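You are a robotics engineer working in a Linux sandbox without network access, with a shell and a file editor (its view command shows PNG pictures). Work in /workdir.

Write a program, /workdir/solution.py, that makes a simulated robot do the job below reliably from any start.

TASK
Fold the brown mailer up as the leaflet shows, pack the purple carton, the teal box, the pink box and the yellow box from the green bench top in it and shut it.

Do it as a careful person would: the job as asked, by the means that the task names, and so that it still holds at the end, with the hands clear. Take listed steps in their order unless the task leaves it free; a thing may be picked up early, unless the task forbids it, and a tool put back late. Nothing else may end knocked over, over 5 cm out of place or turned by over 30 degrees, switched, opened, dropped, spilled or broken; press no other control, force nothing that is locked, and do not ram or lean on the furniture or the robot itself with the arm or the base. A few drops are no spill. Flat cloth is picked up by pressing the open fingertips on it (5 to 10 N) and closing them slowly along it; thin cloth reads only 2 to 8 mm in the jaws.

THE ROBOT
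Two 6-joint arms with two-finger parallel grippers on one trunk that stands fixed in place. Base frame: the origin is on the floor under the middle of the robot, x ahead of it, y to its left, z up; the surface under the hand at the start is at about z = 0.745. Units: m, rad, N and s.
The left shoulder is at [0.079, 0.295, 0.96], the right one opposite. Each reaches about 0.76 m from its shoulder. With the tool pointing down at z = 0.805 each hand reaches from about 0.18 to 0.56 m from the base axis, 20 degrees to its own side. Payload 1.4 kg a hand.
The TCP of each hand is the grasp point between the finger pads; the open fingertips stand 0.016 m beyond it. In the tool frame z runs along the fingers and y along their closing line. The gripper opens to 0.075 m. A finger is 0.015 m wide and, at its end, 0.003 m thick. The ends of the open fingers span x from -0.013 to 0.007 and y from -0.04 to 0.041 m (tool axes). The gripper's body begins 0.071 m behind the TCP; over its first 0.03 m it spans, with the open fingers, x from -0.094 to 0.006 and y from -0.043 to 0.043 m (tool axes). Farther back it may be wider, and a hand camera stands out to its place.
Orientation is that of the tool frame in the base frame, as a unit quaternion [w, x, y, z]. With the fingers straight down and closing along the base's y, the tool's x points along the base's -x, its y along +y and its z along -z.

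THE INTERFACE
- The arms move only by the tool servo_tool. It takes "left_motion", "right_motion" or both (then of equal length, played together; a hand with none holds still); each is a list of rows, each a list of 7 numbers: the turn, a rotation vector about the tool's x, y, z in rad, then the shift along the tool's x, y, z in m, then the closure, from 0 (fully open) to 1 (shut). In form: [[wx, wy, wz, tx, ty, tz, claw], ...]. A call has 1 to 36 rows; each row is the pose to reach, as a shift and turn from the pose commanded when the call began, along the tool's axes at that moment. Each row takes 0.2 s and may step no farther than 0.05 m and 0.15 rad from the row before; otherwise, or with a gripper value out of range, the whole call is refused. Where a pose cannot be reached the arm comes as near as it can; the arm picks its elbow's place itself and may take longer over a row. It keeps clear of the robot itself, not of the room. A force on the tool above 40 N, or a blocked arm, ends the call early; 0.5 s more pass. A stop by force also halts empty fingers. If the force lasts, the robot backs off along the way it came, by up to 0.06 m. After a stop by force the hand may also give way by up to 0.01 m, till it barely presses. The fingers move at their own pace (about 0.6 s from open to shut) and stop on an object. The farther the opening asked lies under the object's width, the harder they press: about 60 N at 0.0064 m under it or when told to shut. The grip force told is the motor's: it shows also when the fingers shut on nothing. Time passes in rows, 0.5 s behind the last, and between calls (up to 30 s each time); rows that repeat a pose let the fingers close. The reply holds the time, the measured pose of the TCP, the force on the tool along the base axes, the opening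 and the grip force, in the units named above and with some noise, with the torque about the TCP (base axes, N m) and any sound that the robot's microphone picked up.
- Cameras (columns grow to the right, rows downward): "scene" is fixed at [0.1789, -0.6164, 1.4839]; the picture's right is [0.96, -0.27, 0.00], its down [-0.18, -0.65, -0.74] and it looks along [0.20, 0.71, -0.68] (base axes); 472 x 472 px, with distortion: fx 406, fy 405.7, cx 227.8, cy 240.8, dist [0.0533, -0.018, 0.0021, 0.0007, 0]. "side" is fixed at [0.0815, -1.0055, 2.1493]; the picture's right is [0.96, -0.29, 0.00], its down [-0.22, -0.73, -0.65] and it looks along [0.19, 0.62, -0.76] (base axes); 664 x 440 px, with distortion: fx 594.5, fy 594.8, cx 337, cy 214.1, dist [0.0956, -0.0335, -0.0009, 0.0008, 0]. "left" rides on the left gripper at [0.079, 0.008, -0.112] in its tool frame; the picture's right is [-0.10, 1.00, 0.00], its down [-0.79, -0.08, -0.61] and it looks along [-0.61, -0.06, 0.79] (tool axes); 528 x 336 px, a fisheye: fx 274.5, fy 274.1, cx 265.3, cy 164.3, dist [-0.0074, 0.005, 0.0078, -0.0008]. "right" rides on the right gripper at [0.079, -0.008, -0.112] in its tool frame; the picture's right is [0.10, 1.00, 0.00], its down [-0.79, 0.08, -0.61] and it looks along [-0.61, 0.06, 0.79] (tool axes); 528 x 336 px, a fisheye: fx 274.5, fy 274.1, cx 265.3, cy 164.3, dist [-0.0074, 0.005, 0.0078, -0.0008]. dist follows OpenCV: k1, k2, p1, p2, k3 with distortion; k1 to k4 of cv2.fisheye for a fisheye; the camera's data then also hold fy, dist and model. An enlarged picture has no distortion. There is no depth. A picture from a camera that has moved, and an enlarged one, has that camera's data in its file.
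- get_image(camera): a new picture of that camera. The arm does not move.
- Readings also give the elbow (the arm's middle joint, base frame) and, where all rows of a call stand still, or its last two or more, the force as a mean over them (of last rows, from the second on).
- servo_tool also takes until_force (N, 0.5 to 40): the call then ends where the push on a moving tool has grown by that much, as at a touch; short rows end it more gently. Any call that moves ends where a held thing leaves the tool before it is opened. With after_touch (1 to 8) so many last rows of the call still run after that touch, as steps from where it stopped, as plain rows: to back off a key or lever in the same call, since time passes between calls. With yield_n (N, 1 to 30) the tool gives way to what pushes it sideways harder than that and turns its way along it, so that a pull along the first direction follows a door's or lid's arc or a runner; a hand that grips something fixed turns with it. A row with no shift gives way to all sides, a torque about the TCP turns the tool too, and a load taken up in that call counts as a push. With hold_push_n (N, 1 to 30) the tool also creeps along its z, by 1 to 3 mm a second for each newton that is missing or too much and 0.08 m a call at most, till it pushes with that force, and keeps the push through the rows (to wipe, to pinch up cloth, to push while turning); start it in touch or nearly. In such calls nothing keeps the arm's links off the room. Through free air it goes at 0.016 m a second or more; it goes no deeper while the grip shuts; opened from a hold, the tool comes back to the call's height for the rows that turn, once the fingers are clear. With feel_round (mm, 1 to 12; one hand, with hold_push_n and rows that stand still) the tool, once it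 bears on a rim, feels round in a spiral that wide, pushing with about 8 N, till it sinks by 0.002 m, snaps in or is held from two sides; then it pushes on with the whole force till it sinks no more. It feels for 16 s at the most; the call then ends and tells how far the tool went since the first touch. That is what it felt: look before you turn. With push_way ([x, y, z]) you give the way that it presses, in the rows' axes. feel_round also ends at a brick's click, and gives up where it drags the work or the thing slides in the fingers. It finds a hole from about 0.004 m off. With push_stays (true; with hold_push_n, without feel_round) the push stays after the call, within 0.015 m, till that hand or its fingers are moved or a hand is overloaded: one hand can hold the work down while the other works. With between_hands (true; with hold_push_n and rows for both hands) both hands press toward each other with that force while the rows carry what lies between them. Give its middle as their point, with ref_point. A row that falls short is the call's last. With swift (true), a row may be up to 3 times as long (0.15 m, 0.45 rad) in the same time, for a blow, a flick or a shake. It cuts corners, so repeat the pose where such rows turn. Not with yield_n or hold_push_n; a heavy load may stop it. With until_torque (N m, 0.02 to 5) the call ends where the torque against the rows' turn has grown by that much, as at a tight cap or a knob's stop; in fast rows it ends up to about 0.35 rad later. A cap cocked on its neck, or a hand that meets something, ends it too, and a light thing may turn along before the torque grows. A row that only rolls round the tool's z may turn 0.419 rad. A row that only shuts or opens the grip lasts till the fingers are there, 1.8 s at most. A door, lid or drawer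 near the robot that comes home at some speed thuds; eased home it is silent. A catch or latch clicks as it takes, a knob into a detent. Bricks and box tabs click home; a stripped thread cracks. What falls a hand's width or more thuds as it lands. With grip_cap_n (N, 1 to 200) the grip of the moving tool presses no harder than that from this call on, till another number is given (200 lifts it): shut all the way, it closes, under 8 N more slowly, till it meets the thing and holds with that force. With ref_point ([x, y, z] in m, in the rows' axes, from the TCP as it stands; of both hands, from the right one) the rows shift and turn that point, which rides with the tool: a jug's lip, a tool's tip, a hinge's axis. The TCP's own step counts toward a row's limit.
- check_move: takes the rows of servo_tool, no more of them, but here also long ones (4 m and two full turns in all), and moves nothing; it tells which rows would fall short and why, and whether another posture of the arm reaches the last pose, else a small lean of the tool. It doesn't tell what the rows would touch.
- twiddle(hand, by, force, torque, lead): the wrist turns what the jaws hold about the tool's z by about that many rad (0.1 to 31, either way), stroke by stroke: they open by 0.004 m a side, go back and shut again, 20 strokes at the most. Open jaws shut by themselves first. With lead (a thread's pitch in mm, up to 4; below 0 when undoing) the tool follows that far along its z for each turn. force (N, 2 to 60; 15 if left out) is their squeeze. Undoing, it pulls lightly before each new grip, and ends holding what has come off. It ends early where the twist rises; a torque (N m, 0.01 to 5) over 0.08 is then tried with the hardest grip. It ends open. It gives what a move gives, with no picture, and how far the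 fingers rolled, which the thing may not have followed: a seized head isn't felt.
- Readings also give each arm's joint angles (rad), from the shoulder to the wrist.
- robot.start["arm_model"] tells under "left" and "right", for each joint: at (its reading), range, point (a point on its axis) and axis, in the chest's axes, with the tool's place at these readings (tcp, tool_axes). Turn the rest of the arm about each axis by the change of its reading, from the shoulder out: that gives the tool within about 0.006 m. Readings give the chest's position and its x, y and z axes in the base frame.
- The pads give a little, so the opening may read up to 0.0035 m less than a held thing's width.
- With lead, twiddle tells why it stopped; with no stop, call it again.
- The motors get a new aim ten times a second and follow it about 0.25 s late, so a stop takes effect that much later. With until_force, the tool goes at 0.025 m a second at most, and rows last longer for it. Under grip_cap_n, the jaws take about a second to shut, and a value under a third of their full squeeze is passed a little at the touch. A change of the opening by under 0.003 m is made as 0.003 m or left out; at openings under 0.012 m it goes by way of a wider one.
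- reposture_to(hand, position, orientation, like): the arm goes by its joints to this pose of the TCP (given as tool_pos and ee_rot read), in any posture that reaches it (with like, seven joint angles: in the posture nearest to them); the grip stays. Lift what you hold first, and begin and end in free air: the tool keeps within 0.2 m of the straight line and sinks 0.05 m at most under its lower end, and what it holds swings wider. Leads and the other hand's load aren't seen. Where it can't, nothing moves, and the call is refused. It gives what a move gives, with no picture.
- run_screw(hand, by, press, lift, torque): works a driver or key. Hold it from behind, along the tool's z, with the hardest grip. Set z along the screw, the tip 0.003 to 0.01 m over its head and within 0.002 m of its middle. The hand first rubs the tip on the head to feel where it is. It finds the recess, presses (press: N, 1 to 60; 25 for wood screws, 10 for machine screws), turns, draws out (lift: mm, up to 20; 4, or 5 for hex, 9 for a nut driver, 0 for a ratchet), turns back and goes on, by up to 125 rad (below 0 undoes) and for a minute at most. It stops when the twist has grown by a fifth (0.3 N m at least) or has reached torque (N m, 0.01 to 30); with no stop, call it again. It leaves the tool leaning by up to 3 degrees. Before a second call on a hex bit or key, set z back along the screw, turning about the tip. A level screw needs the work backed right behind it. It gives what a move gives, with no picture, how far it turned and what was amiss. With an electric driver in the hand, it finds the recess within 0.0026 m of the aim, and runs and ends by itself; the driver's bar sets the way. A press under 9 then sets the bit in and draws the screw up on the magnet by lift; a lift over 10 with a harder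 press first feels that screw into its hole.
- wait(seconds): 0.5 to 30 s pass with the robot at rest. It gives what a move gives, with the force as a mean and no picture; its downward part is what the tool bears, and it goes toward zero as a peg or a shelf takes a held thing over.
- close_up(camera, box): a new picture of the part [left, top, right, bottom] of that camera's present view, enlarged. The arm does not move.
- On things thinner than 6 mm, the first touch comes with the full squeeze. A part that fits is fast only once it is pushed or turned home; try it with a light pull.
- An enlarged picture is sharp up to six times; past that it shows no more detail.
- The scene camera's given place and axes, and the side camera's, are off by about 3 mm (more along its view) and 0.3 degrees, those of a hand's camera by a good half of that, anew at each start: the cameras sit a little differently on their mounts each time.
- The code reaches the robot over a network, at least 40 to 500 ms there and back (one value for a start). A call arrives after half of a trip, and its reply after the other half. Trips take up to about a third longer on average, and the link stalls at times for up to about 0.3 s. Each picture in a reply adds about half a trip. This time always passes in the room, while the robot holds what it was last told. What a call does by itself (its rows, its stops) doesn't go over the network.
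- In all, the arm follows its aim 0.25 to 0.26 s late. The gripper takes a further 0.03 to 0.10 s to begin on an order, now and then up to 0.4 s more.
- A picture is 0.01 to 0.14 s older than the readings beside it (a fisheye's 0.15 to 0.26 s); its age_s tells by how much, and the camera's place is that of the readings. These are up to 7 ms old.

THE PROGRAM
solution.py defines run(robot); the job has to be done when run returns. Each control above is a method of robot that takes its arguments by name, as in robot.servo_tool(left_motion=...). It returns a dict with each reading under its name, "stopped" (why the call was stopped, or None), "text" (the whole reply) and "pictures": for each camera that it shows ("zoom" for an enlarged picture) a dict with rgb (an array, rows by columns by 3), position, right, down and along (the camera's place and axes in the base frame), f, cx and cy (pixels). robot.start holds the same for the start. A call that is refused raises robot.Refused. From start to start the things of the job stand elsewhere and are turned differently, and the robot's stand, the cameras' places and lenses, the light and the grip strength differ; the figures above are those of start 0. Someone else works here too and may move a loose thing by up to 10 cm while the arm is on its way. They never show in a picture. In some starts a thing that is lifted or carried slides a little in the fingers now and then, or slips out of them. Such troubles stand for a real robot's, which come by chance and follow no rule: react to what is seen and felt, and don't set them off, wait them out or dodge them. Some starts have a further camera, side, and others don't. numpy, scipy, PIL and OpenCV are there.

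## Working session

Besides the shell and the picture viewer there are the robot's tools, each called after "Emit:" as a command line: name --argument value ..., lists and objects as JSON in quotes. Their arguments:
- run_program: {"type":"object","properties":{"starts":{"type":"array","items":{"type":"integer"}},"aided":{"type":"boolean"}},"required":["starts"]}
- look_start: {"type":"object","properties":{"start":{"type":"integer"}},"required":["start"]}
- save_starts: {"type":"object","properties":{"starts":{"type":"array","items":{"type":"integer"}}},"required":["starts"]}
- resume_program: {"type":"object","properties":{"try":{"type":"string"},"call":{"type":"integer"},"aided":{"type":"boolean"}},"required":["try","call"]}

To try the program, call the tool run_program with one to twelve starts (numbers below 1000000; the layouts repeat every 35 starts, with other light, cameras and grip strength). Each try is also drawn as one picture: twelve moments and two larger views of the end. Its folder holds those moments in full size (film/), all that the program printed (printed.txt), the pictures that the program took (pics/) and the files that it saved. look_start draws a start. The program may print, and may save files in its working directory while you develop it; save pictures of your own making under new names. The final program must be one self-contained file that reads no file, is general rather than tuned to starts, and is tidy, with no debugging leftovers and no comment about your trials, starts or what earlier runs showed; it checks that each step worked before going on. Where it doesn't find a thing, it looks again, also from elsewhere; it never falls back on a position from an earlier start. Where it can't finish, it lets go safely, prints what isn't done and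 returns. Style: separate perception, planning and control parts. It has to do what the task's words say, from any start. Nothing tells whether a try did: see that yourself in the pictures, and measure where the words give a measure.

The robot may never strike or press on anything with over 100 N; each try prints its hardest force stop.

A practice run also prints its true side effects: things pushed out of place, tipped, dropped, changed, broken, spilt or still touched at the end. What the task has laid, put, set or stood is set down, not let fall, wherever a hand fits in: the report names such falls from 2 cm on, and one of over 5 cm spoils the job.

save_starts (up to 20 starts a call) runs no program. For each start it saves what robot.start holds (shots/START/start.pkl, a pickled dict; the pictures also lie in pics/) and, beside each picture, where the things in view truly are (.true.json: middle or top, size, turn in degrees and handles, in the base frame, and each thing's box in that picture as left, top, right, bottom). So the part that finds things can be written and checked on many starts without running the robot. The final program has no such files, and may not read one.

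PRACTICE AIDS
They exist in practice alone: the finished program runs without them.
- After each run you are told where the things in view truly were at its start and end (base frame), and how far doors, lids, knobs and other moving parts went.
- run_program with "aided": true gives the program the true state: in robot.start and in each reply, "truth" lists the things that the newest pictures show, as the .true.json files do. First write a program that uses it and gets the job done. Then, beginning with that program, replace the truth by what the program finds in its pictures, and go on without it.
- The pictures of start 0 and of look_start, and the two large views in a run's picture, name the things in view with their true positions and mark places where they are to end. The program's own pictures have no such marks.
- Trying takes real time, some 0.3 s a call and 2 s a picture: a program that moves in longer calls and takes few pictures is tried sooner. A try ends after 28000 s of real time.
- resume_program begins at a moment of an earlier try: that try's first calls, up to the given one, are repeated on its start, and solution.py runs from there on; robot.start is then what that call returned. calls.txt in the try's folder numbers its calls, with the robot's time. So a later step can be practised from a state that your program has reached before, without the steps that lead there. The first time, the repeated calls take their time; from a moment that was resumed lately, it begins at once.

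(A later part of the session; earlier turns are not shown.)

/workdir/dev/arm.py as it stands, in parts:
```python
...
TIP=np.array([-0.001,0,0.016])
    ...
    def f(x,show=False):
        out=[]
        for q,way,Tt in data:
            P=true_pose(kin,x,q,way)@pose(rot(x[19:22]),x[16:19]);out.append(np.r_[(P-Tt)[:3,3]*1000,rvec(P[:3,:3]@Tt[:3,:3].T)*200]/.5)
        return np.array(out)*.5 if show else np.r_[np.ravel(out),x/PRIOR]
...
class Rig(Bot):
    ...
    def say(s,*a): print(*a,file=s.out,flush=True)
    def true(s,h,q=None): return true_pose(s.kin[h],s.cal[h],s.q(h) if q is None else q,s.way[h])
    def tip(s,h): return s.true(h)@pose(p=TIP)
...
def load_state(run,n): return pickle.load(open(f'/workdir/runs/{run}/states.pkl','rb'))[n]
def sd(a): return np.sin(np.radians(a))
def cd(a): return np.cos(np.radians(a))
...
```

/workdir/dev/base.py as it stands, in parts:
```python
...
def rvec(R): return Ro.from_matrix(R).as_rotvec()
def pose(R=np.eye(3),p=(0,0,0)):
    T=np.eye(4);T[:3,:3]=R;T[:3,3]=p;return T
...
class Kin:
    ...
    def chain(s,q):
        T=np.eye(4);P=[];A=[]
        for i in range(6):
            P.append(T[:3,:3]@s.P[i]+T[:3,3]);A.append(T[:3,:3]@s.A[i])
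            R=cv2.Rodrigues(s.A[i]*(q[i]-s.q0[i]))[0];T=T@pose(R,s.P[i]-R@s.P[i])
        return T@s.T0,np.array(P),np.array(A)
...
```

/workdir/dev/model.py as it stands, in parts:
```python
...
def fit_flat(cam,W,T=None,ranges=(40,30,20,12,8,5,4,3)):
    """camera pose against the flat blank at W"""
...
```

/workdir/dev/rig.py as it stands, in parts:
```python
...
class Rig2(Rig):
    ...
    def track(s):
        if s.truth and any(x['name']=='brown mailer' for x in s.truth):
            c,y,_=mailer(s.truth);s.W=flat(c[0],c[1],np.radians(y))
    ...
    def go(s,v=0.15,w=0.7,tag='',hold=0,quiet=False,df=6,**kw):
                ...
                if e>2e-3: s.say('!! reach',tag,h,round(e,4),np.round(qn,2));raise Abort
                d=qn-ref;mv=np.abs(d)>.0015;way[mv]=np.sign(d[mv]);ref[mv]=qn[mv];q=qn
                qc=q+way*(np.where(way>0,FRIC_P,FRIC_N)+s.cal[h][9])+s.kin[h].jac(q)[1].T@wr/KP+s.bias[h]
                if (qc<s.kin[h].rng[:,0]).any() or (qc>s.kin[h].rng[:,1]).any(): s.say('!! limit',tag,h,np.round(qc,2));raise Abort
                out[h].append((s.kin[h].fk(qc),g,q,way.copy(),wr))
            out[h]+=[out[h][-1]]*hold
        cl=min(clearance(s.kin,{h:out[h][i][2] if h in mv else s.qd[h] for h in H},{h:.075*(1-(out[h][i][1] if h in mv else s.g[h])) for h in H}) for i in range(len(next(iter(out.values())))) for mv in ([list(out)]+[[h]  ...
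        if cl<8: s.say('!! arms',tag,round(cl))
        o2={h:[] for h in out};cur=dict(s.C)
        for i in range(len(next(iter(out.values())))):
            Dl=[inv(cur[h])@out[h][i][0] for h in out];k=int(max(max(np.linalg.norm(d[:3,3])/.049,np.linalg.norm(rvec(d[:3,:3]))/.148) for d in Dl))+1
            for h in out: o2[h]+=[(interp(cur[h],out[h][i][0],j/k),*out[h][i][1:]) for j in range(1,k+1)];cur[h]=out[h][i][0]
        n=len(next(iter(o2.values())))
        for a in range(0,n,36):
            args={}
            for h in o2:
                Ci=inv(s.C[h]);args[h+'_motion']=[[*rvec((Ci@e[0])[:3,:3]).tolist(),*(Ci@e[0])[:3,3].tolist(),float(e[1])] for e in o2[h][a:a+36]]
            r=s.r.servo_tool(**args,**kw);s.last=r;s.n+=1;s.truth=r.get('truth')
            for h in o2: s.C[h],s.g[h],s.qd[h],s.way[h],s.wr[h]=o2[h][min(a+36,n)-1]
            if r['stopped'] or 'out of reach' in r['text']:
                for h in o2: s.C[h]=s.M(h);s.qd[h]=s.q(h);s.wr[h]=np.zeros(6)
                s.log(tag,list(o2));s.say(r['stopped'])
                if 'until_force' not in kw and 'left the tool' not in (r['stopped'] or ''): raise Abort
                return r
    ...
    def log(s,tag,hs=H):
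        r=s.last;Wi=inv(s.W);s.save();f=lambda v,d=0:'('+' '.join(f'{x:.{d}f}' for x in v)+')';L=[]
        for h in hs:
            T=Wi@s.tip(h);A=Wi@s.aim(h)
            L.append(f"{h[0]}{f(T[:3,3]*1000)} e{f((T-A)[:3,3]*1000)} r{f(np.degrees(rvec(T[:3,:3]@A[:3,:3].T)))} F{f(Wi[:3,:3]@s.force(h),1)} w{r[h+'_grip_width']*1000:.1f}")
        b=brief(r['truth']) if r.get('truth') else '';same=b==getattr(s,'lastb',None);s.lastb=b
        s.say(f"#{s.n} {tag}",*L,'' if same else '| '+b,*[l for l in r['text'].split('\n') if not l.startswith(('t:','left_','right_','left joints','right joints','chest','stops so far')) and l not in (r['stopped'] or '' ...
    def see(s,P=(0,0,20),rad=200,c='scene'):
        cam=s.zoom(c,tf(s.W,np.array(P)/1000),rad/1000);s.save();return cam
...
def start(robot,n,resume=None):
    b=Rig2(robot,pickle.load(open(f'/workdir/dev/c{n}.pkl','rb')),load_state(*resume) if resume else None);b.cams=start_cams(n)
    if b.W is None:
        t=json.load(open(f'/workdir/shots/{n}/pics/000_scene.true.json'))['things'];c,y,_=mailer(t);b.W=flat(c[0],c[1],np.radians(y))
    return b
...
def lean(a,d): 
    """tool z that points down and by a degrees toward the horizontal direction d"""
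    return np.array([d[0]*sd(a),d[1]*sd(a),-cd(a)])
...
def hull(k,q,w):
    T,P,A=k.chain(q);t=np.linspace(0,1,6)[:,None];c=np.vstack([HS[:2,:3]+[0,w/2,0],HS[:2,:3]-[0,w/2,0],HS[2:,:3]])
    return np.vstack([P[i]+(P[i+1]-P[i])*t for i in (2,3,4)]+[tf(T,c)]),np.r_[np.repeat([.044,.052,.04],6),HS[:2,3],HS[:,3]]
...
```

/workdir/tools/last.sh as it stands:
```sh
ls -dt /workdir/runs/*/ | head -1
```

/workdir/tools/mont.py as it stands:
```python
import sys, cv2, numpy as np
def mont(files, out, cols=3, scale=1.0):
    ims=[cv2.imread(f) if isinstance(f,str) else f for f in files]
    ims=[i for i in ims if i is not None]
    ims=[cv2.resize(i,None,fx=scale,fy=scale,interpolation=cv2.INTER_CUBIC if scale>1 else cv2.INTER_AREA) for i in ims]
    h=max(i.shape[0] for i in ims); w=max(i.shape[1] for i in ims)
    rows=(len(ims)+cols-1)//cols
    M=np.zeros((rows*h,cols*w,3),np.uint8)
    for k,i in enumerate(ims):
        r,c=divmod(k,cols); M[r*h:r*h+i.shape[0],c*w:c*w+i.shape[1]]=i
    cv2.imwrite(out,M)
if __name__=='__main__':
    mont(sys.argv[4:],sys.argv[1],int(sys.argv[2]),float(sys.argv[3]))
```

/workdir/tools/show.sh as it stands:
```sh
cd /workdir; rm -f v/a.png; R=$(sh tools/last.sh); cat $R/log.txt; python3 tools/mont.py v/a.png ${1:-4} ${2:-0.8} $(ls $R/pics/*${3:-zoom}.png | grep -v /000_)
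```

```bash
cd /workdir; python3 - <<'E'
import sys; sys.path.insert(0,'/workdir/dev')
from rig import *
model=pickle.load(open('shots/0/start.pkl','rb'))['arm_model'];K={h:Kin(model[h]) for h in H}
st=load_state('025_start13',15);h='right'
T,P,A=K[h].chain(st['qd'][h]);print(st['qd'][h]);print(np.round(P*1000));print(np.round(hull(K[h],st['qd'][h],.04)[0][18:]*1000))
S=pickle.load(open('/tmp/body.pkl','rb'))
for h,qq,g,why in S:
    if 'body' in why and len(qq)>1:
        p,r=hull(K[h],qq[-1],.075*(1-g));e=np.maximum([-1,-.4,.5]-p,p-[.1566,.4,.87]);d=np.linalg.norm(np.maximum(e,0),axis=1)-r
        if d.min()>.015: j=d.argmin();print(h,np.round(qq[-1],2),j,np.round(p[j]*1000),round(d[j]*1000),np.round(p[27]*1000),np.round(p[11]*1000))
E
```

```text
[ 1.091  0.37   2.105  0.607  1.726 -0.529]
[[  60. -300.  919.]
 [  69. -282.  960.]
 [ 113. -198. 1206.]
 [ 205.  -21. 1051.]
 [ 225.   18.  979.]
 [ 213.  -18.  942.]]
[[ 217.  -63.  806.]
 [ 211.  -50.  840.]
 [ 257.  -61.  812.]
 [ 250.  -48.  846.]
 [ 222.   22.  876.]
 [ 185.   20.  883.]
 [ 254.   23.  894.]
 [ 187.  -45.  889.]
 [ 256.  -41.  900.]
 [ 222. -150.  925.]
 [ 218.  -97.  931.]
 [ 214.  -17.  936.]]
right [-0.22 -0.94  2.78  0.92  1.56  0.8 ] 18 [ 187. -296.  870.] 22 [ 102. -212.  955.] [ 180. -327. 1054.]
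left [ 0.22 -0.1   2.47  0.8   1.54 -0.1 ] 20 [207. 228. 847.] 41 [134. 295. 962.] [ 300.  247. 1015.]
right [ 0.02 -1.23  2.97  0.67  1.24 -1.4 ] 19 [ 191. -274.  882.] 20 [ 182. -402.  925.] [ 161. -298. 1037.]
left [-0.02 -0.34  2.58  0.79  1.58  0.44] 18 [212. 288. 855.] 47 [119. 246. 960.] [ 269.  305. 1034.]
right [ 0.49 -0.96  2.8   0.57  1.73 -0.3 ] 27 [ 122. -321.  929.] 43 [ 122. -321.  929.] [ 179. -237. 1077.]
right [ 0.48 -0.48  2.57  0.8   1.6  -0.26] 18 [ 212. -239.  878.] 47 [ 120. -309.  968.] [ 235. -209. 1063.]
right [-0.7  -0.1   2.64  0.8   0.8  -0.63] 27 [  83. -342.  910.] 24 [  83. -342.  910.] [ 218. -432.  974.]
left [ 0.61 -0.63  2.71  0.47  1.61 -0.16] 27 [130. 278. 925.] 39 [130. 278. 925.] [ 208.  196. 1065.]
right [ 0.23  0.12  2.62  0.5   1.69 -0.01] 27 [ 119. -294.  904.] 18 [ 119. -294.  904.] [ 288. -246.  943.]
left [ 0.92 -0.17  2.71  0.58  2.52 -0.23] 26 [183. 225. 905.] 30 [132. 310. 967.] [183. 138. 979.]
left [ 0.41 -0.01  2.6   0.56  1.32 -0.14] 18 [186. 205. 805.] 20 [121. 278. 915.] [276. 206. 972.]
left [ 1.09 -0.55  2.61  1.29  1.92 -0.91] 18 [165. 292. 909.] 31 [ 177.  329. 1051.] [ 130.  168. 1043.]
```

```bash
cd /workdir; python3 - <<'E'
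import sys; sys.path.insert(0,'/workdir/dev')
from rig import *
model=pickle.load(open('shots/0/start.pkl','rb'))['arm_model'];K={h:Kin(model[h]) for h in H}
S=pickle.load(open('/tmp/body.pkl','rb'));P=[]
for h,qq,g,why in S:
    for q in qq[:-1][-4:]:
        p,r=hull(K[h],q,.075*(1-g));P.append(np.c_[p,r,np.arange(30)])
P=np.vstack(P)
for name,sel in(('arm',P[:,4]<18),('fingers',(P[:,4]>=18)&(P[:,4]<22)),('body',(P[:,4]>=22)&(P[:,4]!=27)),('cam',P[:,4]==27)):
  print(name)
  for z0 in np.arange(.76,1.1,.04):
    print(round(z0,2),[int(1000*(lambda a:a.min() if len(a) else .999)((P[:,0]-P[:,3])[sel&(P[:,2]>=z0)&(P[:,2]<z0+.04)&(abs(P[:,1])>=y0)&(abs(P[:,1])<y0+.07)])) for y0 in np.arange(0,.4,.07)])
E
```

```text
arm
0.76 [999, 999, 999, 999, 999, 999]
0.8 [181, 349, 392, 380, 999, 999]
0.84 [153, 150, 158, 306, 999, 246]
0.88 [138, 143, 160, 167, 191, 164]
0.92 [123, 132, 105, 127, 159, 166]
0.96 [23, 43, 40, 103, 120, 155]
1.0 [18, 17, 81, 73, 115, 148]
1.04 [18, 16, 16, 48, -207, 139]
1.08 [28, 18, 16, 34, -193, -154]
fingers
0.76 [190, 155, 141, 139, 157, 999]
0.8 [204, 159, 142, 137, 149, 999]
0.84 [203, 117, 128, 118, 128, 999]
0.88 [207, 101, 105, 123, 158, 999]
0.92 [207, 141, 92, 142, 239, 343]
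0.96 [290, 290, 999, 999, 348, 348]
1.0 [999, 999, 999, 999, 999, 999]
1.04 [999, 999, 999, 999, 999, 999]
1.08 [999, 999, 999, 999, 999, 999]
body
0.76 [164, 177, 182, 331, 999, 999]
0.8 [167, 164, 155, 195, 217, 215]
0.84 [163, 152, 149, 155, 157, 158]
0.88 [77, 68, 89, 117, 132, 171]
0.92 [132, 49, 63, 75, 125, 128]
0.96 [67, 46, 59, 100, 108, 177]
1.0 [136, 75, 55, 74, 134, 355]
1.04 [301, 228, 91, 124, 999, 306]
1.08 [999, 999, 999, 999, 999, 999]
cam
0.76 [241, 207, 167, 243, 999, 999]
0.8 [210, 176, 168, 164, 162, 999]
0.84 [124, 124, 112, 137, 238, 173]
0.88 [95, 25, 89, 77, 73, 999]
0.92 [122, 110, 80, 92, 112, 60]
0.96 [130, 20, 11, 18, 110, 999]
1.0 [152, 159, 129, 87, 999, 999]
1.04 [274, 218, 380, 108, 167, 245]
1.08 [999, 999, 999, 999, 999, 999]
```

```bash
cd /workdir; python3 - <<'E'
s=open('/workdir/dev/rig.py').read()
s=s.replace("        o2={h:[] for h in out};cur=dict(s.C)\n","""        for h in out:
            bd=min(body_gap(s.kin[h],e[2],.075*(1-e[1])) for e in out[h])
            if bd<0: s.say('!! body',tag,h,round(bd))
        o2={h:[] for h in out};cur=dict(s.C)
""")
s+='''def body_gap(k,q,w):
    p,r=hull(k,q,w);e=np.maximum(p[:,[0,2]]-[.175,.885],0);d=(np.linalg.norm(e,axis=1)-r).min()
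    return 1000*min(d,(np.linalg.norm(p[18:]-k.P[1],axis=1)-r[18:]-.075).min())
'''
open('/workdir/dev/rig.py','w').write(s)
E
cat > solution.py <<'E'
import sys; sys.path.insert(0,'/workdir/dev')
from rig import *
RESUME=None
@guarded
def run(robot):
    b=start(robot,24,RESUME)
    b.go(left=b.T([-200,0,170],w=0),right=b.T([200,-60,170],w=75))
    def F(a,N,d,w=75,z=0,grip=None): return b.F([60,-59+d,2.8+z],lean(-a,(0,1)),(1,0,0),w,(0,1,0),F=(0,0,-N),grip=w if grip is None else grip)
    W=lambda: b.last['right_grip_width']*1000
    b.go(right=F(-2.3,0,5,z=40))
    def plant(a,d,N):
        b.go(right=[F(a,0,d,z=12),F(a,0,d,z=4)],v=.05,tag='hover')
        b.go(right=[F(a,0,d,z=-4),F(a,2,d,z=-3),F(a,4,d,z=-2),F(a,8,d),F(a,N,d)],v=.02,hold=1,tag='plant')
    plant(-2.3,5,26)
    b.go(right=F(-2.3,26,5,71,grip=66),hold=3,grip_cap_n=9,tag='pinch');w=W()
    b.go(right=[F(a,26,5,w,grip=w-4) for a in (6,14,22,28)],w=.4,tag='turn')
    b.go(right=F(28,26,5,w,grip=w-4),hold=35,tag='stay')
    b.go(right=[F(a,26,5,w,grip=w-4) for a in (22,16,12)],w=.1,tag='unturn')
    b.go(right=[F(12,20,5,w+1,grip=75),F(12,2,5,75)],w=.4,tag='open');b.track()
    zl=lean(20,(1,0));xl=(0,-1,0)
    Hh=lambda z,N: b.T([-70,20,2.8+z],zl,xl,0,F=(0,0,-N))
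    b.go(right=[F(12,0,5,z=40),b.T([70,-150,50],lean(40,(0,1)),(1,0,0),0)]);b.go(left=[Hh(120,0),Hh(15,0)])
    b.go(left=[Hh(4,0),Hh(-4,0),Hh(-3,2),Hh(-2,4),Hh(0,8),Hh(0,20)],v=.02,hold=1,tag='hold')
    def Wt(t,f=0,a=40):
        z=lean(a,(0,1));u=np.array([0,-cd(t),sd(t)]);n=np.array([0,sd(t),cd(t)]);E=np.array([70,-59,1.4])+max(56,62-t/5)*u-4*n
        return b.T(E,z,(1,0,0),0,F=f*n)
    b.go(right=[b.T([70,-140,3],lean(40,(0,1)),(1,0,0),0),b.T([70,-120,2],lean(40,(0,1)),(1,0,0),0)],v=.04,hold=1,tag='under');b.see((70,-110,20),70)
    def bend(t0,t1,wait):
        b.go(right=[Wt(t,2*min(1,(t-t0)/20)) for t in np.linspace(t0,t1,int((t1-t0)/8)+2)],v=.04,hold=1,tag=f'to {t1}')
        if wait: b.go(right=Wt(t1,2),hold=wait*5,tag='held')
        b.go(right=[Wt(t,2*max(0,1-(t1-t)/20)) for t in np.linspace(t1,max(t1-55,10),8)],v=.04,hold=1,tag='back')
        return max(t1-55,10)
    t=bend(10,50,0);t=bend(t,50,7);t=bend(t,90,0);t=bend(t,90,7);b.see((30,-60,30),130);t=bend(t,120,0);t=bend(t,120,7);b.see((30,-60,30),130)
    b.go(right=Wt(t),hold=35,tag='rest')
E
python3 tools/dry.py 24
```

```text
!! body  right -1
!! body under right -18
#32 rest r(70 -86 51) e(-0 0 0) r(0 0 -0) F(0.0 0.0 -0.0) w0.0 
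```

```bash
cd /workdir; sed -i 's/lean(40/lean(35/g; s/a=40/a=35/; s/-150,50/-140,50/; s/70,-140,3/70,-137,3/' solution.py; python3 tools/dry.py 24
```

```text
!! body under right -1
#32 rest r(70 -86 50) e(0 -0 -0) r(-0 0 -0) F(0.0 0.0 0.0) w0.0 
```

Emit:
run_program --starts '[24]' --aided true

```text
start 24: the program ran to its end; ended at 43 s after 13 calls; force stops 1, the hardest at 40 N; side effects: post box is still touched; picture: runs/026_start24/film.png
truly, at the start (base frame, m): brown mailer middle [0.458, -0.006, 0.746], turned -87.0 degrees; purple carton middle [0.341, -0.218, 0.759], turned -82.0 degrees; brown mailer inside top [0.462, -0.006, 0.748], turned -87.0 degrees; teal box middle [0.63, -0.205, 0.753], turned -29.0 degrees; pink box middle [0.526, 0.39, 0.753], turned -1.0 degrees; yellow box middle [0.625, 0.235, 0.753], turned 108.0 degrees; brown mailer right front ear middle [0.373, -0.132, 0.746], turned to -0.0 degrees (shut 90.0, open 0.0); brown mailer front wall middle [0.366, -0.011, 0.746], turned to 0.0 degrees (shut 90.0, open 0.0); brown mailer right outer wall middle [0.465, -0.139, 0.746], turned to -0.0 degrees (shut 90.0, open 0.0); brown mailer right wall top middle [0.467, -0.176, 0.746], turned to 0.0 degrees (shut 90.0, open 0.0); brown mailer left front ear middle [0.36, 0.11, 0.746], turned to -0.0 degrees (shut 90.0, open 0.0); brown mailer right inner wall middle [0.469, -0.213, 0.746], turned to 0.0 degrees (shut 90.0, open 0.0); brown mailer left outer wall middle [0.451, 0.126, 0.746], turned to -0.0 degrees (shut 90.0, open 0.0); brown mailer right back ear middle [0.556, -0.123, 0.746], turned to 0.0 degrees (shut 90.0, open 0.0); brown mailer back wall middle [0.551, -0.001, 0.746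], turned to -0.0 degrees (shut 90.0, open 0.0); brown mailer left inner wall middle [0.447, 0.2, 0.746], turned to 0.0 degrees (shut 90.0, open 0.0)
truly, at the end (base frame, m): brown mailer middle [0.455, -0.007, 0.746], turned -87.0 degrees; purple carton middle [0.341, -0.218, 0.759], turned -82.0 degrees; brown mailer inside top [0.459, -0.006, 0.748], turned -87.0 degrees; teal box middle [0.63, -0.205, 0.753], turned -29.0 degrees; pink box middle [0.526, 0.39, 0.753], turned -1.0 degrees; yellow box middle [0.625, 0.235, 0.753], turned 108.0 degrees; brown mailer left outer wall middle [0.448, 0.126, 0.747], turned to 0.1 degrees (shut 90.0, open 0.0); brown mailer right front ear middle [0.37, -0.133, 0.747], turned to 0.0 degrees (shut 90.0, open 0.0); brown mailer front wall middle [0.363, -0.012, 0.747], turned to 0.1 degrees (shut 90.0, open 0.0); brown mailer left back ear middle [0.54, 0.119, 0.747], turned to 0.0 degrees (shut 90.0, open 0.0); brown mailer left wall top middle [0.446, 0.163, 0.747], turned to -0.0 degrees (shut 90.0, open 0.0); brown mailer back wall middle [0.548, -0.002, 0.746], turned to 0.0 degrees (shut 90.0, open 0.0); brown mailer left front ear middle [0.357, 0.11, 0.747], turned to 0.0 degrees (shut 90.0, open 0.0); brown mailer left inner wall middle [0.444, 0.2, 0.747], turned to -0.0 degrees (shut 90.0, open 0.0); brown mailer right outer wall middle [0.462, -0.139, 0.747], turned to 0.0 degrees (shut 90.0, open 0.0); brown mailer right wall top middle [0.464, -0.176, 0.747], turned to -0.0 degrees (shut 90.0, open 0.0)
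truly, parts that move: brown mailer right front ear turns from 90 (shut) to 0 (open) degrees: -0 at the start, -0 to -0 on the way, 0 at the end; brown mailer front wall turns from 90 (shut) to 0 (open) degrees: 0 at the start, 0 to 0.8 on the way, 0.1 at the end; brown mailer right outer wall turns from 90 (shut) to 0 (open) degrees: -0 at the start, -0 to -0 on the way, 0 at the end; brown mailer right wall top turns from 90 (shut) to 0 (open) degrees: 0 at the start, 0 to 0 on the way, -0 at the end; brown mailer left front ear turns from 90 (shut) to 0 (open) degrees: -0 at the start, -0 to -0 on the way, 0 at the end; brown mailer right inner wall turns from 90 (shut) to 0 (open) degrees: 0 at the start, 0 to 0 on the way, -0 at the end; brown mailer left outer wall turns from 90 (shut) to 0 (open) degrees: -0 at the start, -0 to 0.2 on the way, 0.1 at the end; brown mailer right back ear turns from 90 (shut) to 0 (open) degrees: 0 at the start, 0 to 0 on the way, 0 at the end
```

```bash
cd /workdir; sh tools/show.sh 3 0.8
```

```text
#1  l(-197 -1 169) e(3 -1 -1) r(0 -0 -0) F(-0.7 0.0 2.3) w0.0 r(202 -58 170) e(2 2 0) r(0 -0 0) F(-0.3 -0.3 -0.4) w75.0 | [0.458, -0.006, 0.746] -87.0 0 
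#2  r(60 -91 39) e(-0 0 -2) r(0 -0 -0) F(0.1 -0.4 1.0) w75.0 
#3 hover r(60 -92 6) e(0 -0 0) r(0 -0 0) F(0.1 -0.1 -0.1) w75.0 
#4 plant r(59 -102 -6) e(-1 -11 -7) r(-2 0 1) F(1.1 -3.5 -25.9) w75.0 | [0.457, -0.007, 0.747] -87.0 0 
#5 pinch r(59 -102 -6) e(-1 -13 -7) r(-3 -1 1) F(1.4 -2.7 -28.6) w69.7 | [0.456, -0.007, 0.747] -87.0 0 front=0.8
#6 turn r(58 -86 11) e(-2 -1 -8) r(-0 0 0) F(0.4 -2.0 -22.8) w67.5 | [0.456, -0.007, 0.746] -87.0 0 
#7 stay r(58 -86 11) e(-2 -2 -8) r(-0 1 0) F(0.4 -2.1 -23.2) w67.5 | [0.456, -0.007, 0.747] -87.0 0 
#8 unturn r(59 -95 3) e(-1 -7 -7) r(-2 1 0) F(0.7 -3.0 -22.8) w64.7 | [0.455, -0.007, 0.747] -87.0 0 
#9 open r(60 -95 10) e(-0 -4 -1) r(-1 -0 -0) F(0.2 0.3 -1.9) w74.6 
#10  r(71 -142 50) e(1 -2 0) r(-0 -0 0) F(-0.1 0.8 -0.1) w48.0 
#11  l(-69 16 17) e(1 -4 -0) r(-1 0 0) F(-0.6 0.5 0.8) w0.0 
#12 hold l(-72 16 -2) e(-2 -4 -5) r(-0 1 0) F(-1.0 -0.2 -18.2) w0.0 | [0.455, -0.007, 0.746] -87.0 0 
!! body under right -4
#13 under r(72 -132 4) e(1 -1 1) r(0 -0 -0) F(1.2 -3.7 4.1) w0.0 
stopped in row 10 (right hand): the force on the tool passed its limit at 40 N (the readings are from after the stop); the commanded pose is now the measured onels: cannot access '/workdir/runs/026_start24//pics/*zoom.png': No such file or directory
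Traceback (most recent call last):
  File "/workdir/tools/mont.py", line 13, in <module>
    mont(sys.argv[4:],sys.argv[1],int(sys.argv[2]),float(sys.argv[3]))
    ~~~~^^^^^^^^^^^^^^^^^^^^^^^^^^^^^^^^^^^^^^^^^^^^^^^^^^^^^^^^^^^^^^
  File "/workdir/tools/mont.py", line 6, in mont
    h=max(i.shape[0] for i in ims); w=max(i.shape[1] for i in ims)
ValueError: max() iterable argument is empty
```

View /workdir/runs/026_start24/film.png

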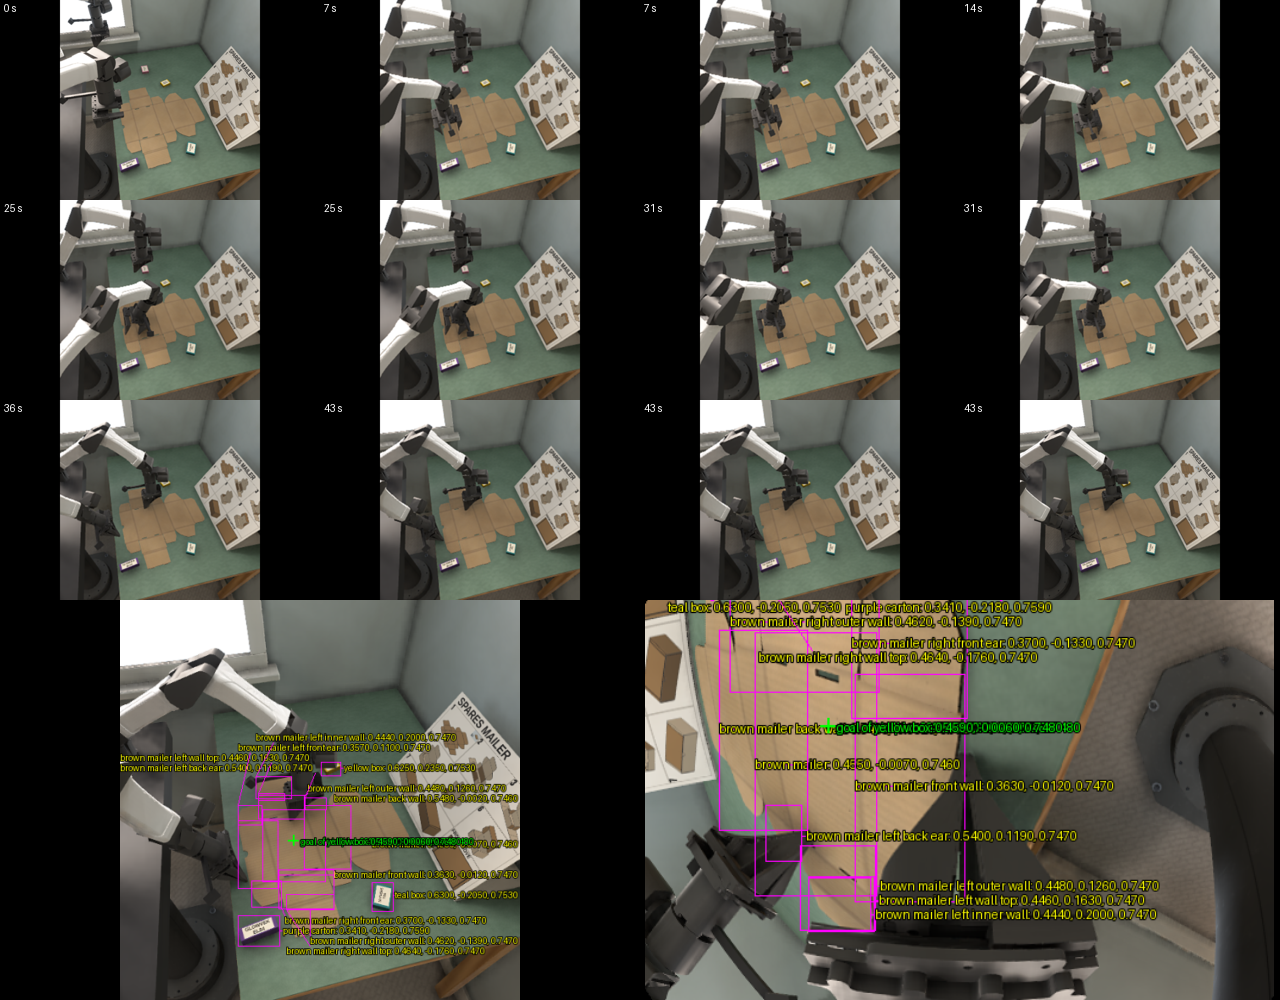

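```bash
cd /workdir; python3 - <<'E'
import sys; sys.path.insert(0,'/workdir/dev')
from rig import *
for n in (13,24):
    c=pickle.load(open(f'dev/c{n}.pkl','rb'))
    for h in H: print(n,h,np.round(c[h]*1000,1))
model=pickle.load(open('shots/0/start.pkl','rb'))['arm_model'];K={h:Kin(model[h]) for h in H}
st=load_state('026_start24',13);h='right'
T,P,A=K[h].chain(st['qd'][h]);print(st['qd'][h]);print(np.round(P*1000));print(np.round(hull(K[h],st['qd'][h],.0)[0][18:]*1000))
E
ls runs/026_start24/film
```

```text
13 left [ -6.9   5.6  13.5 -67.6  -6.8  17.4 -12.   70.5 212.3   2.2 -12.    0.2   2.8   6.4  -8.    5.2   0.4  -0.2  -3.7  -3.5  -2.9  -0.1]
13 right [  6.4  -5.2  10.7 -49.4  -0.2  17.7  91.1  15.8 157.3   2.7  -7.5  -2.9  -0.7  -4.6  -8.2   0.   -1.2   0.6  -0.9   1.3  -0.    0. ]
24 left [ -6.8  -2.5  40.2 -12.4 -21.9   7.4  -2.1  66.8 193.3   2.6   8.9   2.1   2.9   6.2  -8.7  -1.5  -1.2   0.7  -0.3   1.5  -0.5  -0.1]
24 right [-11.7  -0.3  22.6 103.2 -18.3  -0.9  39.1  99.3 180.7   3.2  28.   -0.   -3.8  -2.1  -3.1   5.5   0.5  -1.4  -0.3  -2.5   1.9   0.1]
[ 1.091  0.487  2.361 -0.145  2.086 -0.644]
[[  60. -300.  919.]
 [  69. -282.  960.]
 [ 126. -173. 1193.]
 [ 185.  -59.  976.]
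 [ 216.    1.  926.]
 [ 221.  -27.  881.]]
[[ 307.  -55.  771.]
 [ 285.  -46.  800.]
 [ 307.  -55.  771.]
 [ 285.  -46.  800.]
 [ 259.   20.  832.]
 [ 223.   18.  821.]
 [ 278.   19.  864.]
 [ 225.  -47.  820.]
 [ 281.  -46.  863.]
 [ 244. -157.  855.]
 [ 235. -105.  866.]
 [ 225.  -26.  877.]]
00_0s.png
01_7s.png
02_7s.png
03_14s.png
04_25s.png
05_25s.png
06_31s.png
07_31s.png
08_36s.png
09_43s.png
10_43s.png
11_43s.png
```

```bash
cd /workdir; python3 - <<'E'
s=open('/workdir/dev/rig.py').read()
s=s.replace(""" w{r[h+'_grip_width']*1000:.1f}")""",""" R{f(Wi[:3,:3]@r[h+'_wrist_force'])} w{r[h+'_grip_width']*1000:.1f}")""")
open('/workdir/dev/rig.py','w').write(s)
E
cat > solution.py <<'E'
import sys; sys.path.insert(0,'/workdir/dev')
from rig import *
RESUME=('026_start24',12)
@guarded
def run(robot):
    b=start(robot,24,RESUME)
    P=lambda y,z:b.T([70,y,z],lean(35,(0,1)),(1,0,0),0)
    for y,z in ((-140,30),(-138,10),(-137,3),(-134,3),(-131,2),(-128,2),(-125,2),(-122,2),(-118,2)):
        b.go(right=P(y,z),v=.02,hold=1,tag=f'{y} {z}')
    b.see((70,-120,20),70)
E
python3 tools/dry.py 24
```

```text
!! body -138 10 right -4
!! body -137 3 right -4
!! body -134 3 right -1
#21 -118 2 r(70 -118 2) e(0 -0 -0) r(-0 0 -0) F(0.0 -0.0 0.0) R(0 0 0) w0.0 
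```

Emit:
resume_program --try "026_start24" --call 12 --aided true

```text
start 24: the program ran to its end; ended at 55 s after 10 calls; force stops 0; side effects: post box is still touched; post box front is still touched; picture: runs/027_start24/film.png
truly, at the start (base frame, m): brown mailer middle [0.458, -0.006, 0.746], turned -87.0 degrees; purple carton middle [0.341, -0.218, 0.759], turned -82.0 degrees; brown mailer inside top [0.462, -0.006, 0.748], turned -87.0 degrees; teal box middle [0.63, -0.205, 0.753], turned -29.0 degrees; pink box middle [0.526, 0.39, 0.753], turned -1.0 degrees; yellow box middle [0.625, 0.235, 0.753], turned 108.0 degrees; brown mailer right front ear middle [0.373, -0.132, 0.746], turned to -0.0 degrees (shut 90.0, open 0.0); brown mailer front wall middle [0.366, -0.011, 0.746], turned to 0.0 degrees (shut 90.0, open 0.0); brown mailer right outer wall middle [0.465, -0.139, 0.746], turned to -0.0 degrees (shut 90.0, open 0.0); brown mailer right wall top middle [0.467, -0.176, 0.746], turned to 0.0 degrees (shut 90.0, open 0.0); brown mailer left front ear middle [0.36, 0.11, 0.746], turned to -0.0 degrees (shut 90.0, open 0.0); brown mailer right inner wall middle [0.469, -0.213, 0.746], turned to 0.0 degrees (shut 90.0, open 0.0); brown mailer left outer wall middle [0.451, 0.126, 0.746], turned to -0.0 degrees (shut 90.0, open 0.0); brown mailer right back ear middle [0.556, -0.123, 0.746], turned to 0.0 degrees (shut 90.0, open 0.0); brown mailer back wall middle [0.551, -0.001, 0.746], turned to -0.0 degrees (shut 90.0, open 0.0); brown mailer left inner wall middle [0.447, 0.2, 0.746], turned to 0.0 degrees (shut 90.0, open 0.0)
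truly, at the end (base frame, m): brown mailer middle [0.455, -0.007, 0.746], turned -87.0 degrees; purple carton middle [0.341, -0.218, 0.759], turned -82.0 degrees; brown mailer inside top [0.459, -0.006, 0.748], turned -87.0 degrees; teal box middle [0.63, -0.205, 0.753], turned -29.0 degrees; pink box middle [0.526, 0.39, 0.753], turned -1.0 degrees; yellow box middle [0.625, 0.235, 0.753], turned 108.0 degrees; brown mailer left outer wall middle [0.448, 0.126, 0.747], turned to 0.1 degrees (shut 90.0, open 0.0); brown mailer right front ear middle [0.37, -0.133, 0.747], turned to 0.0 degrees (shut 90.0, open 0.0); brown mailer front wall middle [0.363, -0.012, 0.747], turned to 0.0 degrees (shut 90.0, open 0.0); brown mailer left back ear middle [0.54, 0.119, 0.746], turned to 0.0 degrees (shut 90.0, open 0.0); brown mailer left wall top middle [0.446, 0.163, 0.747], turned to -0.0 degrees (shut 90.0, open 0.0); brown mailer back wall middle [0.548, -0.002, 0.746], turned to 0.0 degrees (shut 90.0, open 0.0); brown mailer left front ear middle [0.357, 0.11, 0.747], turned to 0.0 degrees (shut 90.0, open 0.0); brown mailer left inner wall middle [0.444, 0.2, 0.747], turned to -0.0 degrees (shut 90.0, open 0.0); brown mailer right outer wall middle [0.462, -0.139, 0.747], turned to 0.0 degrees (shut 90.0, open 0.0); brown mailer right wall top middle [0.464, -0.176, 0.747], turned to -0.0 degrees (shut 90.0, open 0.0)
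truly, parts that move: brown mailer right front ear turns from 90 (shut) to 0 (open) degrees: -0 at the start, -0 to -0 on the way, 0 at the end; brown mailer front wall turns from 90 (shut) to 0 (open) degrees: 0 at the start, 0 to 0.8 on the way, 0 at the end; brown mailer right outer wall turns from 90 (shut) to 0 (open) degrees: -0 at the start, -0 to -0 on the way, 0 at the end; brown mailer right wall top turns from 90 (shut) to 0 (open) degrees: 0 at the start, 0 to 0 on the way, -0 at the end; brown mailer left front ear turns from 90 (shut) to 0 (open) degrees: -0 at the start, -0 to -0 on the way, 0 at the end; brown mailer right inner wall turns from 90 (shut) to 0 (open) degrees: 0 at the start, 0 to 0 on the way, -0 at the end; brown mailer left outer wall turns from 90 (shut) to 0 (open) degrees: -0 at the start, -0 to 0.2 on the way, 0.1 at the end; brown mailer right back ear turns from 90 (shut) to 0 (open) degrees: 0 at the start, 0 to 0 on the way, 0 at the end
```

```bash
cd /workdir; sh tools/show.sh 3 0.8
```

```text
#13 -140 30 r(70 -140 29) e(-0 -0 -1) r(0 0 -0) F(0.2 -0.1 -0.0) R(-1 0 4) w0.0 | [0.455, -0.007, 0.746] -87.0 0 
!! body -138 10 right -4
#14 -138 10 r(71 -138 7) e(1 -0 -3) r(-0 -0 0) F(0.3 -1.6 1.9) R(-1 -1 3) w0.0 
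!! body -137 3 right -4
#15 -137 3 r(70 -138 4) e(0 -1 1) r(-0 -0 1) F(0.0 0.1 0.4) R(-1 -3 7) w0.0 
!! body -134 3 right -1
#16 -134 3 r(74 -138 3) e(4 -4 0) r(-1 -1 1) F(-0.3 1.3 -0.9) R(6 -9 9) w0.0 
#17 -131 2 r(75 -137 4) e(5 -6 2) r(-1 -1 1) F(-0.4 4.3 -3.8) R(7 -11 11) w0.0 
#18 -128 2 r(75 -137 4) e(5 -9 2) r(-1 -2 1) F(-0.4 6.5 -5.9) R(6 -11 12) w0.0 
#19 -125 2 r(72 -132 3) e(2 -7 1) r(-1 -1 1) F(-0.3 5.7 -5.0) R(4 -10 9) w0.0 
#20 -122 2 r(71 -130 3) e(1 -8 1) r(-1 -1 1) F(-0.2 6.2 -5.3) R(5 -10 10) w0.0 
#21 -118 2 r(70 -127 3) e(0 -9 1) r(-1 -1 1) F(-0.0 7.4 -6.7) R(6 -13 13) w0.0 
```

```bash
cd /workdir; cat > solution.py <<'E'
import sys; sys.path.insert(0,'/workdir/dev')
from rig import *
RESUME=('026_start24',1)
@guarded
def run(robot):
    b=start(robot,24,RESUME);data=[]
    def look(tag):
        h='right';cam=b.pic(h);c=b.cal[h];T0=b.true(h)@pose(rot(c[19:22]),c[16:19])@inv(b.M(h))@cam.T
        Tc,k,res=fit_flat(cam,b.W,T0,(20,12,8,5,4,3));Tt=Tc@inv(cam.T)@b.M(h)@inv(pose(rot(c[19:22]),c[16:19]))@pose(p=TIP)
        Wi=inv(b.W);A=Wi@Tt;K=Wi@b.tip(h)
        b.say('   cam',k,round(res,2),np.round(A[:3,3]*1000,1),'cam-kin',np.round((A-K)[:3,3]*1000,1),np.round(np.degrees(rvec(A[:3,:3]@K[:3,:3].T)),2))
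        data.append((tag,b.q(h),b.way[h].copy(),b.wr[h].copy(),b.kin[h].ik(b.C[h],b.q(h))[0],Tt,k,res));pickle.dump(data,open('flex.pkl','wb'))
    for p,z,x,w in (([60,-54,2.8],lean(2.3,(0,1)),(1,0,0),75),([60,-40,2.8],lean(-25,(0,1)),(1,0,0),75),([60,20,2.8],lean(20,(-1,0)),(0,-1,0),0),([0,-20,2.8],lean(20,(0,1)),(0,-1,0),0)):
        F=lambda N,dz=0: b.F(np.array(p)+[0,0,dz],z,x,w,(0,1,0),F=(0,0,-N))
        b.go(right=[F(0,40),F(0,14)],quiet=True);b.go(right=F(0,5),v=.02,hold=1,tag='hover');look(0)
        b.go(right=F(0,-5),v=.02,hold=1,tag='touch');look(1)
        for N in (6,14,26):
            b.go(right=F(N,-2),df=3,hold=1,tag=N);look(N)
        b.go(right=[F(0,-2),F(0,40)],quiet=True)
E
python3 tools/dry.py 24 2>&1 | tail -5
```

```text
   cam 166 0.2 [  67.9 -117.3  -57.3] cam-kin [ 10.3 -25.7  -9.1] [0.4  0.3  0.15]
```

Emit:
resume_program --try "026_start24" --call 1 --aided true

```text
start 24: the program ran to its end; ended at 75 s after 48 calls; force stops 0; side effects: none; picture: runs/028_start24/film.png
truly, at the start (base frame, m): brown mailer middle [0.458, -0.006, 0.746], turned -87.0 degrees; purple carton middle [0.341, -0.218, 0.759], turned -82.0 degrees; brown mailer inside top [0.462, -0.006, 0.748], turned -87.0 degrees; teal box middle [0.63, -0.205, 0.753], turned -29.0 degrees; pink box middle [0.526, 0.39, 0.753], turned -1.0 degrees; yellow box middle [0.625, 0.235, 0.753], turned 108.0 degrees; brown mailer right front ear middle [0.373, -0.132, 0.746], turned to -0.0 degrees (shut 90.0, open 0.0); brown mailer front wall middle [0.366, -0.011, 0.746], turned to 0.0 degrees (shut 90.0, open 0.0); brown mailer right outer wall middle [0.465, -0.139, 0.746], turned to -0.0 degrees (shut 90.0, open 0.0); brown mailer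 right wall top middle [0.467, -0.176, 0.746], turned to 0.0 degrees (shut 90.0, open 0.0); brown mailer left front ear middle [0.36, 0.11, 0.746], turned to -0.0 degrees (shut 90.0, open 0.0); brown mailer right inner wall middle [0.469, -0.213, 0.746], turned to 0.0 degrees (shut 90.0, open 0.0); brown mailer left outer wall middle [0.451, 0.126, 0.746], turned to -0.0 degrees (shut 90.0, open 0.0); brown mailer right back ear middle [0.556, -0.123, 0.746], turned to 0.0 degrees (shut 90.0, open 0.0); brown mailer back wall middle [0.551, -0.001, 0.746], turned to -0.0 degrees (shut 90.0, open 0.0); brown mailer left inner wall middle [0.447, 0.2, 0.746], turned to 0.0 degrees (shut 90.0, open 0.0)
truly, at the end (base frame, m): brown mailer middle [0.456, -0.01, 0.746], turned -87.0 degrees; purple carton middle [0.341, -0.218, 0.759], turned -82.0 degrees; brown mailer inside top [0.46, -0.009, 0.748], turned -87.0 degrees; teal box middle [0.63, -0.205, 0.753], turned -29.0 degrees; pink box middle [0.526, 0.39, 0.753], turned -1.0 degrees; yellow box middle [0.625, 0.235, 0.753], turned 108.0 degrees; brown mailer front wall middle [0.363, -0.015, 0.747], turned to 0.0 degrees (shut 90.0, open 0.0); brown mailer back wall middle [0.549, -0.005, 0.746], turned to -0.0 degrees (shut 90.0, open 0.0); brown mailer left outer wall middle [0.449, 0.123, 0.747], turned to 0.0 degrees (shut 90.0, open 0.0); brown mailer left front ear middle [0.358, 0.106, 0.747], turned to 0.0 degrees (shut 90.0, open 0.0); brown mailer right outer wall middle [0.463, -0.142, 0.747], turned to 0.0 degrees (shut 90.0, open 0.0); brown mailer right front ear middle [0.371, -0.136, 0.747], turned to 0.0 degrees (shut 90.0, open 0.0); brown mailer left back ear middle [0.541, 0.116, 0.747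], turned to 0.0 degrees (shut 90.0, open 0.0); brown mailer left wall top middle [0.447, 0.16, 0.747], turned to 0.0 degrees (shut 90.0, open 0.0); brown mailer right back ear middle [0.554, -0.126, 0.747], turned to 0.0 degrees (shut 90.0, open 0.0); brown mailer left inner wall middle [0.444, 0.197, 0.747], turned to -0.0 degrees (shut 90.0, open 0.0)
truly, parts that move: brown mailer right front ear turns from 90 (shut) to 0 (open) degrees: -0 at the start, -0 to -0 on the way, 0 at the end; brown mailer front wall turns from 90 (shut) to 0 (open) degrees: 0 at the start, 0 to 0 on the way, 0 at the end; brown mailer right outer wall turns from 90 (shut) to 0 (open) degrees: -0 at the start, -0 to -0 on the way, 0 at the end; brown mailer right wall top turns from 90 (shut) to 0 (open) degrees: 0 at the start, 0 to 0 on the way, -0 at the end; brown mailer left front ear turns from 90 (shut) to 0 (open) degrees: -0 at the start, -0 to -0 on the way, 0 at the end; brown mailer right inner wall turns from 90 (shut) to 0 (open) degrees: 0 at the start, 0 to 0 on the way, -0 at the end; brown mailer left outer wall turns from 90 (shut) to 0 (open) degrees: -0 at the start, -0 to -0 on the way, 0 at the end; brown mailer right back ear turns from 90 (shut) to 0 (open) degrees: 0 at the start, 0 to 0 on the way, 0 at the end
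```

```bash
cd /workdir; sh tools/show.sh 5 0.5 right
```

```text
#3 hover r(59 -90 7) e(-1 1 1) r(1 0 0) F(0.2 -0.4 0.1) R(0 1 3) w75.0 | [0.458, -0.006, 0.746] -87.0 0 
   cam 67 0.06 [ 60.5 -90.7   5.1] cam-kin [ 1.6 -0.5 -1.8] [-0.12 -0.25  0.22]
#5 touch r(58 -90 1) e(-2 1 5) r(1 0 1) F(0.2 0.6 -2.6) R(1 -1 7) w75.0 
   cam 64 0.14 [ 60.  -90.9  -0.6] cam-kin [ 1.9 -0.4 -1.7] [ 0.09 -0.18  0.03]
#7 6 r(64 -98 -1) e(4 -7 -1) r(-1 -1 1) F(-0.1 -0.2 -6.2) R(2 -3 0) w75.0 
   cam 74 0.13 [ 63.2 -94.7   2. ] cam-kin [-0.4  3.6  3.4] [ 0.58 -0.4   0.22]
#9 14 r(63 -101 -3) e(3 -9 -2) r(-2 -0 1) F(0.2 -1.3 -14.2) R(0 -1 4) w75.0 | [0.458, -0.006, 0.747] -87.0 0 
   cam 75 0.08 [ 63.9 -96.3   0.8] cam-kin [0.9 4.5 3.6] [ 0.87 -0.47  0.33]
#11 26 r(61 -104 -6) e(1 -13 -5) r(-3 -0 1) F(1.0 -3.2 -26.4) R(1 -1 15) w75.0 
   cam 71 0.05 [ 63.8 -96.2   1.3] cam-kin [3.1 8.1 7.3] [ 1.34 -0.86  0.28]
#15 hover r(59 -75 23) e(-1 -1 -1) r(-0 1 0) F(0.2 0.3 1.4) R(1 -3 3) w75.0 
   cam 91 0.08 [ 61.3 -75.2  23.5] cam-kin [ 2.4 -0.1  0.5] [ 0.37 -0.31  0.35]
#17 touch r(59 -75 19) e(-1 -1 5) r(0 1 0) F(0.3 0.1 -0.8) R(1 -4 5) w74.8 | [0.458, -0.006, 0.746] -87.0 0 
   cam 89 0.07 [ 61.1 -74.4  19.9] cam-kin [2.5 0.3 1.2] [ 0.23 -0.41  0.43]
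#19 6 r(57 -73 18) e(-3 1 1) r(0 1 1) F(0.6 -0.7 -5.9) R(3 -7 0) w75.0 | [0.458, -0.007, 0.747] -87.0 0 
   cam 86 0.07 [ 57.4 -72.6  20.9] cam-kin [ 0.8 -0.1  3. ] [0.54 0.06 0.11]
#21 14 r(54 -71 13) e(-6 3 -3) r(0 2 1) F(0.7 -1.6 -12.9) R(-2 2 5) w74.8 | [0.458, -0.007, 0.746] -87.0 0 
   cam 83 0.05 [ 55.5 -70.3  18.6] cam-kin [1.3 0.6 5.1] [0.58 0.07 0.21]
#23 26 r(53 -71 9) e(-7 3 -8) r(0 2 1) F(0.6 -2.6 -23.6) R(1 -5 16) w74.6 
   cam 82 0.04 [ 55.5 -69.7  18.6] cam-kin [2.1 0.9 9.4] [ 0.61 -0.12  0.13]
#27 hover r(60 23 9) e(0 3 1) r(1 -0 -0) F(-0.2 -0.3 -0.3) R(1 -0 3) w0.0 | [0.458, -0.007, 0.747] -87.0 0 
   cam 149 0.14 [61.8 22.3  9.8] cam-kin [ 1.4 -0.5  0.6] [-0.1  -0.28  0.  ]
#29 touch r(60 23 1) e(0 3 4) r(1 -0 -0) F(-0.4 -0.1 -0.8) R(-2 2 5) w0.0 | [0.458, -0.007, 0.746] -87.0 0 
   cam 142 0.05 [61.9 22.7  2. ] cam-kin [ 1.6 -0.5  0.6] [-0.01 -0.29 -0.06]
#31 6 r(63 20 -1) e(3 -0 -2) r(-0 -1 -0) F(-0.0 -0.3 -5.2) R(0 -1 1) w0.0 
   cam 142 0.07 [62.3 22.4  2.1] cam-kin [-0.3  2.7  3.6] [ 0.38  0.2  -0.12]
#33 14 r(65 19 -4) e(5 -1 -5) r(-0 -1 -1) F(-0.1 -0.3 -12.9) R(-2 0 7) w0.0 | [0.457, -0.008, 0.746] -87.0 0 
   cam 140 0.05 [63.  22.5  1.6] cam-kin [-2.1  3.9  5.9] [ 0.7   0.16 -0.15]
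#35 26 r(65 17 -8) e(5 -3 -9) r(-1 -2 -0) F(0.7 -0.4 -24.2) R(-3 4 18) w0.0 
   cam 140 0.04 [63.4 22.7  1.4] cam-kin [-1.6  6.1  9.5] [ 1.25  0.41 -0.36]
#39 hover r(-6 -20 10) e(-6 0 2) r(1 0 0) F(0.5 0.4 -1.3) R(-1 -0 4) w0.0 | [0.457, -0.009, 0.746] -87.0 0 
   cam 174 0.06 [ -8.8 -20.1   9.7] cam-kin [-2.9 -0.2 -0.6] [-0.43 -0.22  0.39]
#41 touch r(-5 -21 4) e(-5 -1 6) r(1 0 0) F(-0.2 1.5 -3.4) R(1 -2 6) w0.0 
   cam 167 0.03 [ -7.9 -20.7   4.3] cam-kin [-2.8  0.2  0.1] [-0.38 -0.15  0.34]
#43 6 r(-4 -23 2) e(-4 -3 1) r(0 -0 0) F(0.3 0.7 -7.1) R(2 -0 -0) w0.0 
   cam 172 0.04 [ -8.4 -20.5   4.3] cam-kin [-4.8  2.6  2.4] [0.14 0.06 0.32]
#45 14 r(-3 -28 -1) e(-3 -8 -2) r(-1 -0 0) F(0.5 0.7 -14.6) R(0 -2 6) w0.0 | [0.456, -0.01, 0.746] -87.0 0 
   cam 171 0.03 [ -7.6 -20.8   4.1] cam-kin [-4.7  6.8  5.3] [0.65 0.08 0.24]
#47 26 r(-4 -31 -5) e(-4 -11 -6) r(-2 -0 0) F(1.3 0.0 -25.1) R(-0 -0 18) w0.0 
   cam 173 0.04 [ -7.5 -21.1   3.8] cam-kin [-3.6 10.4  8.9] [ 1.46 -0.16 -0.02]
```

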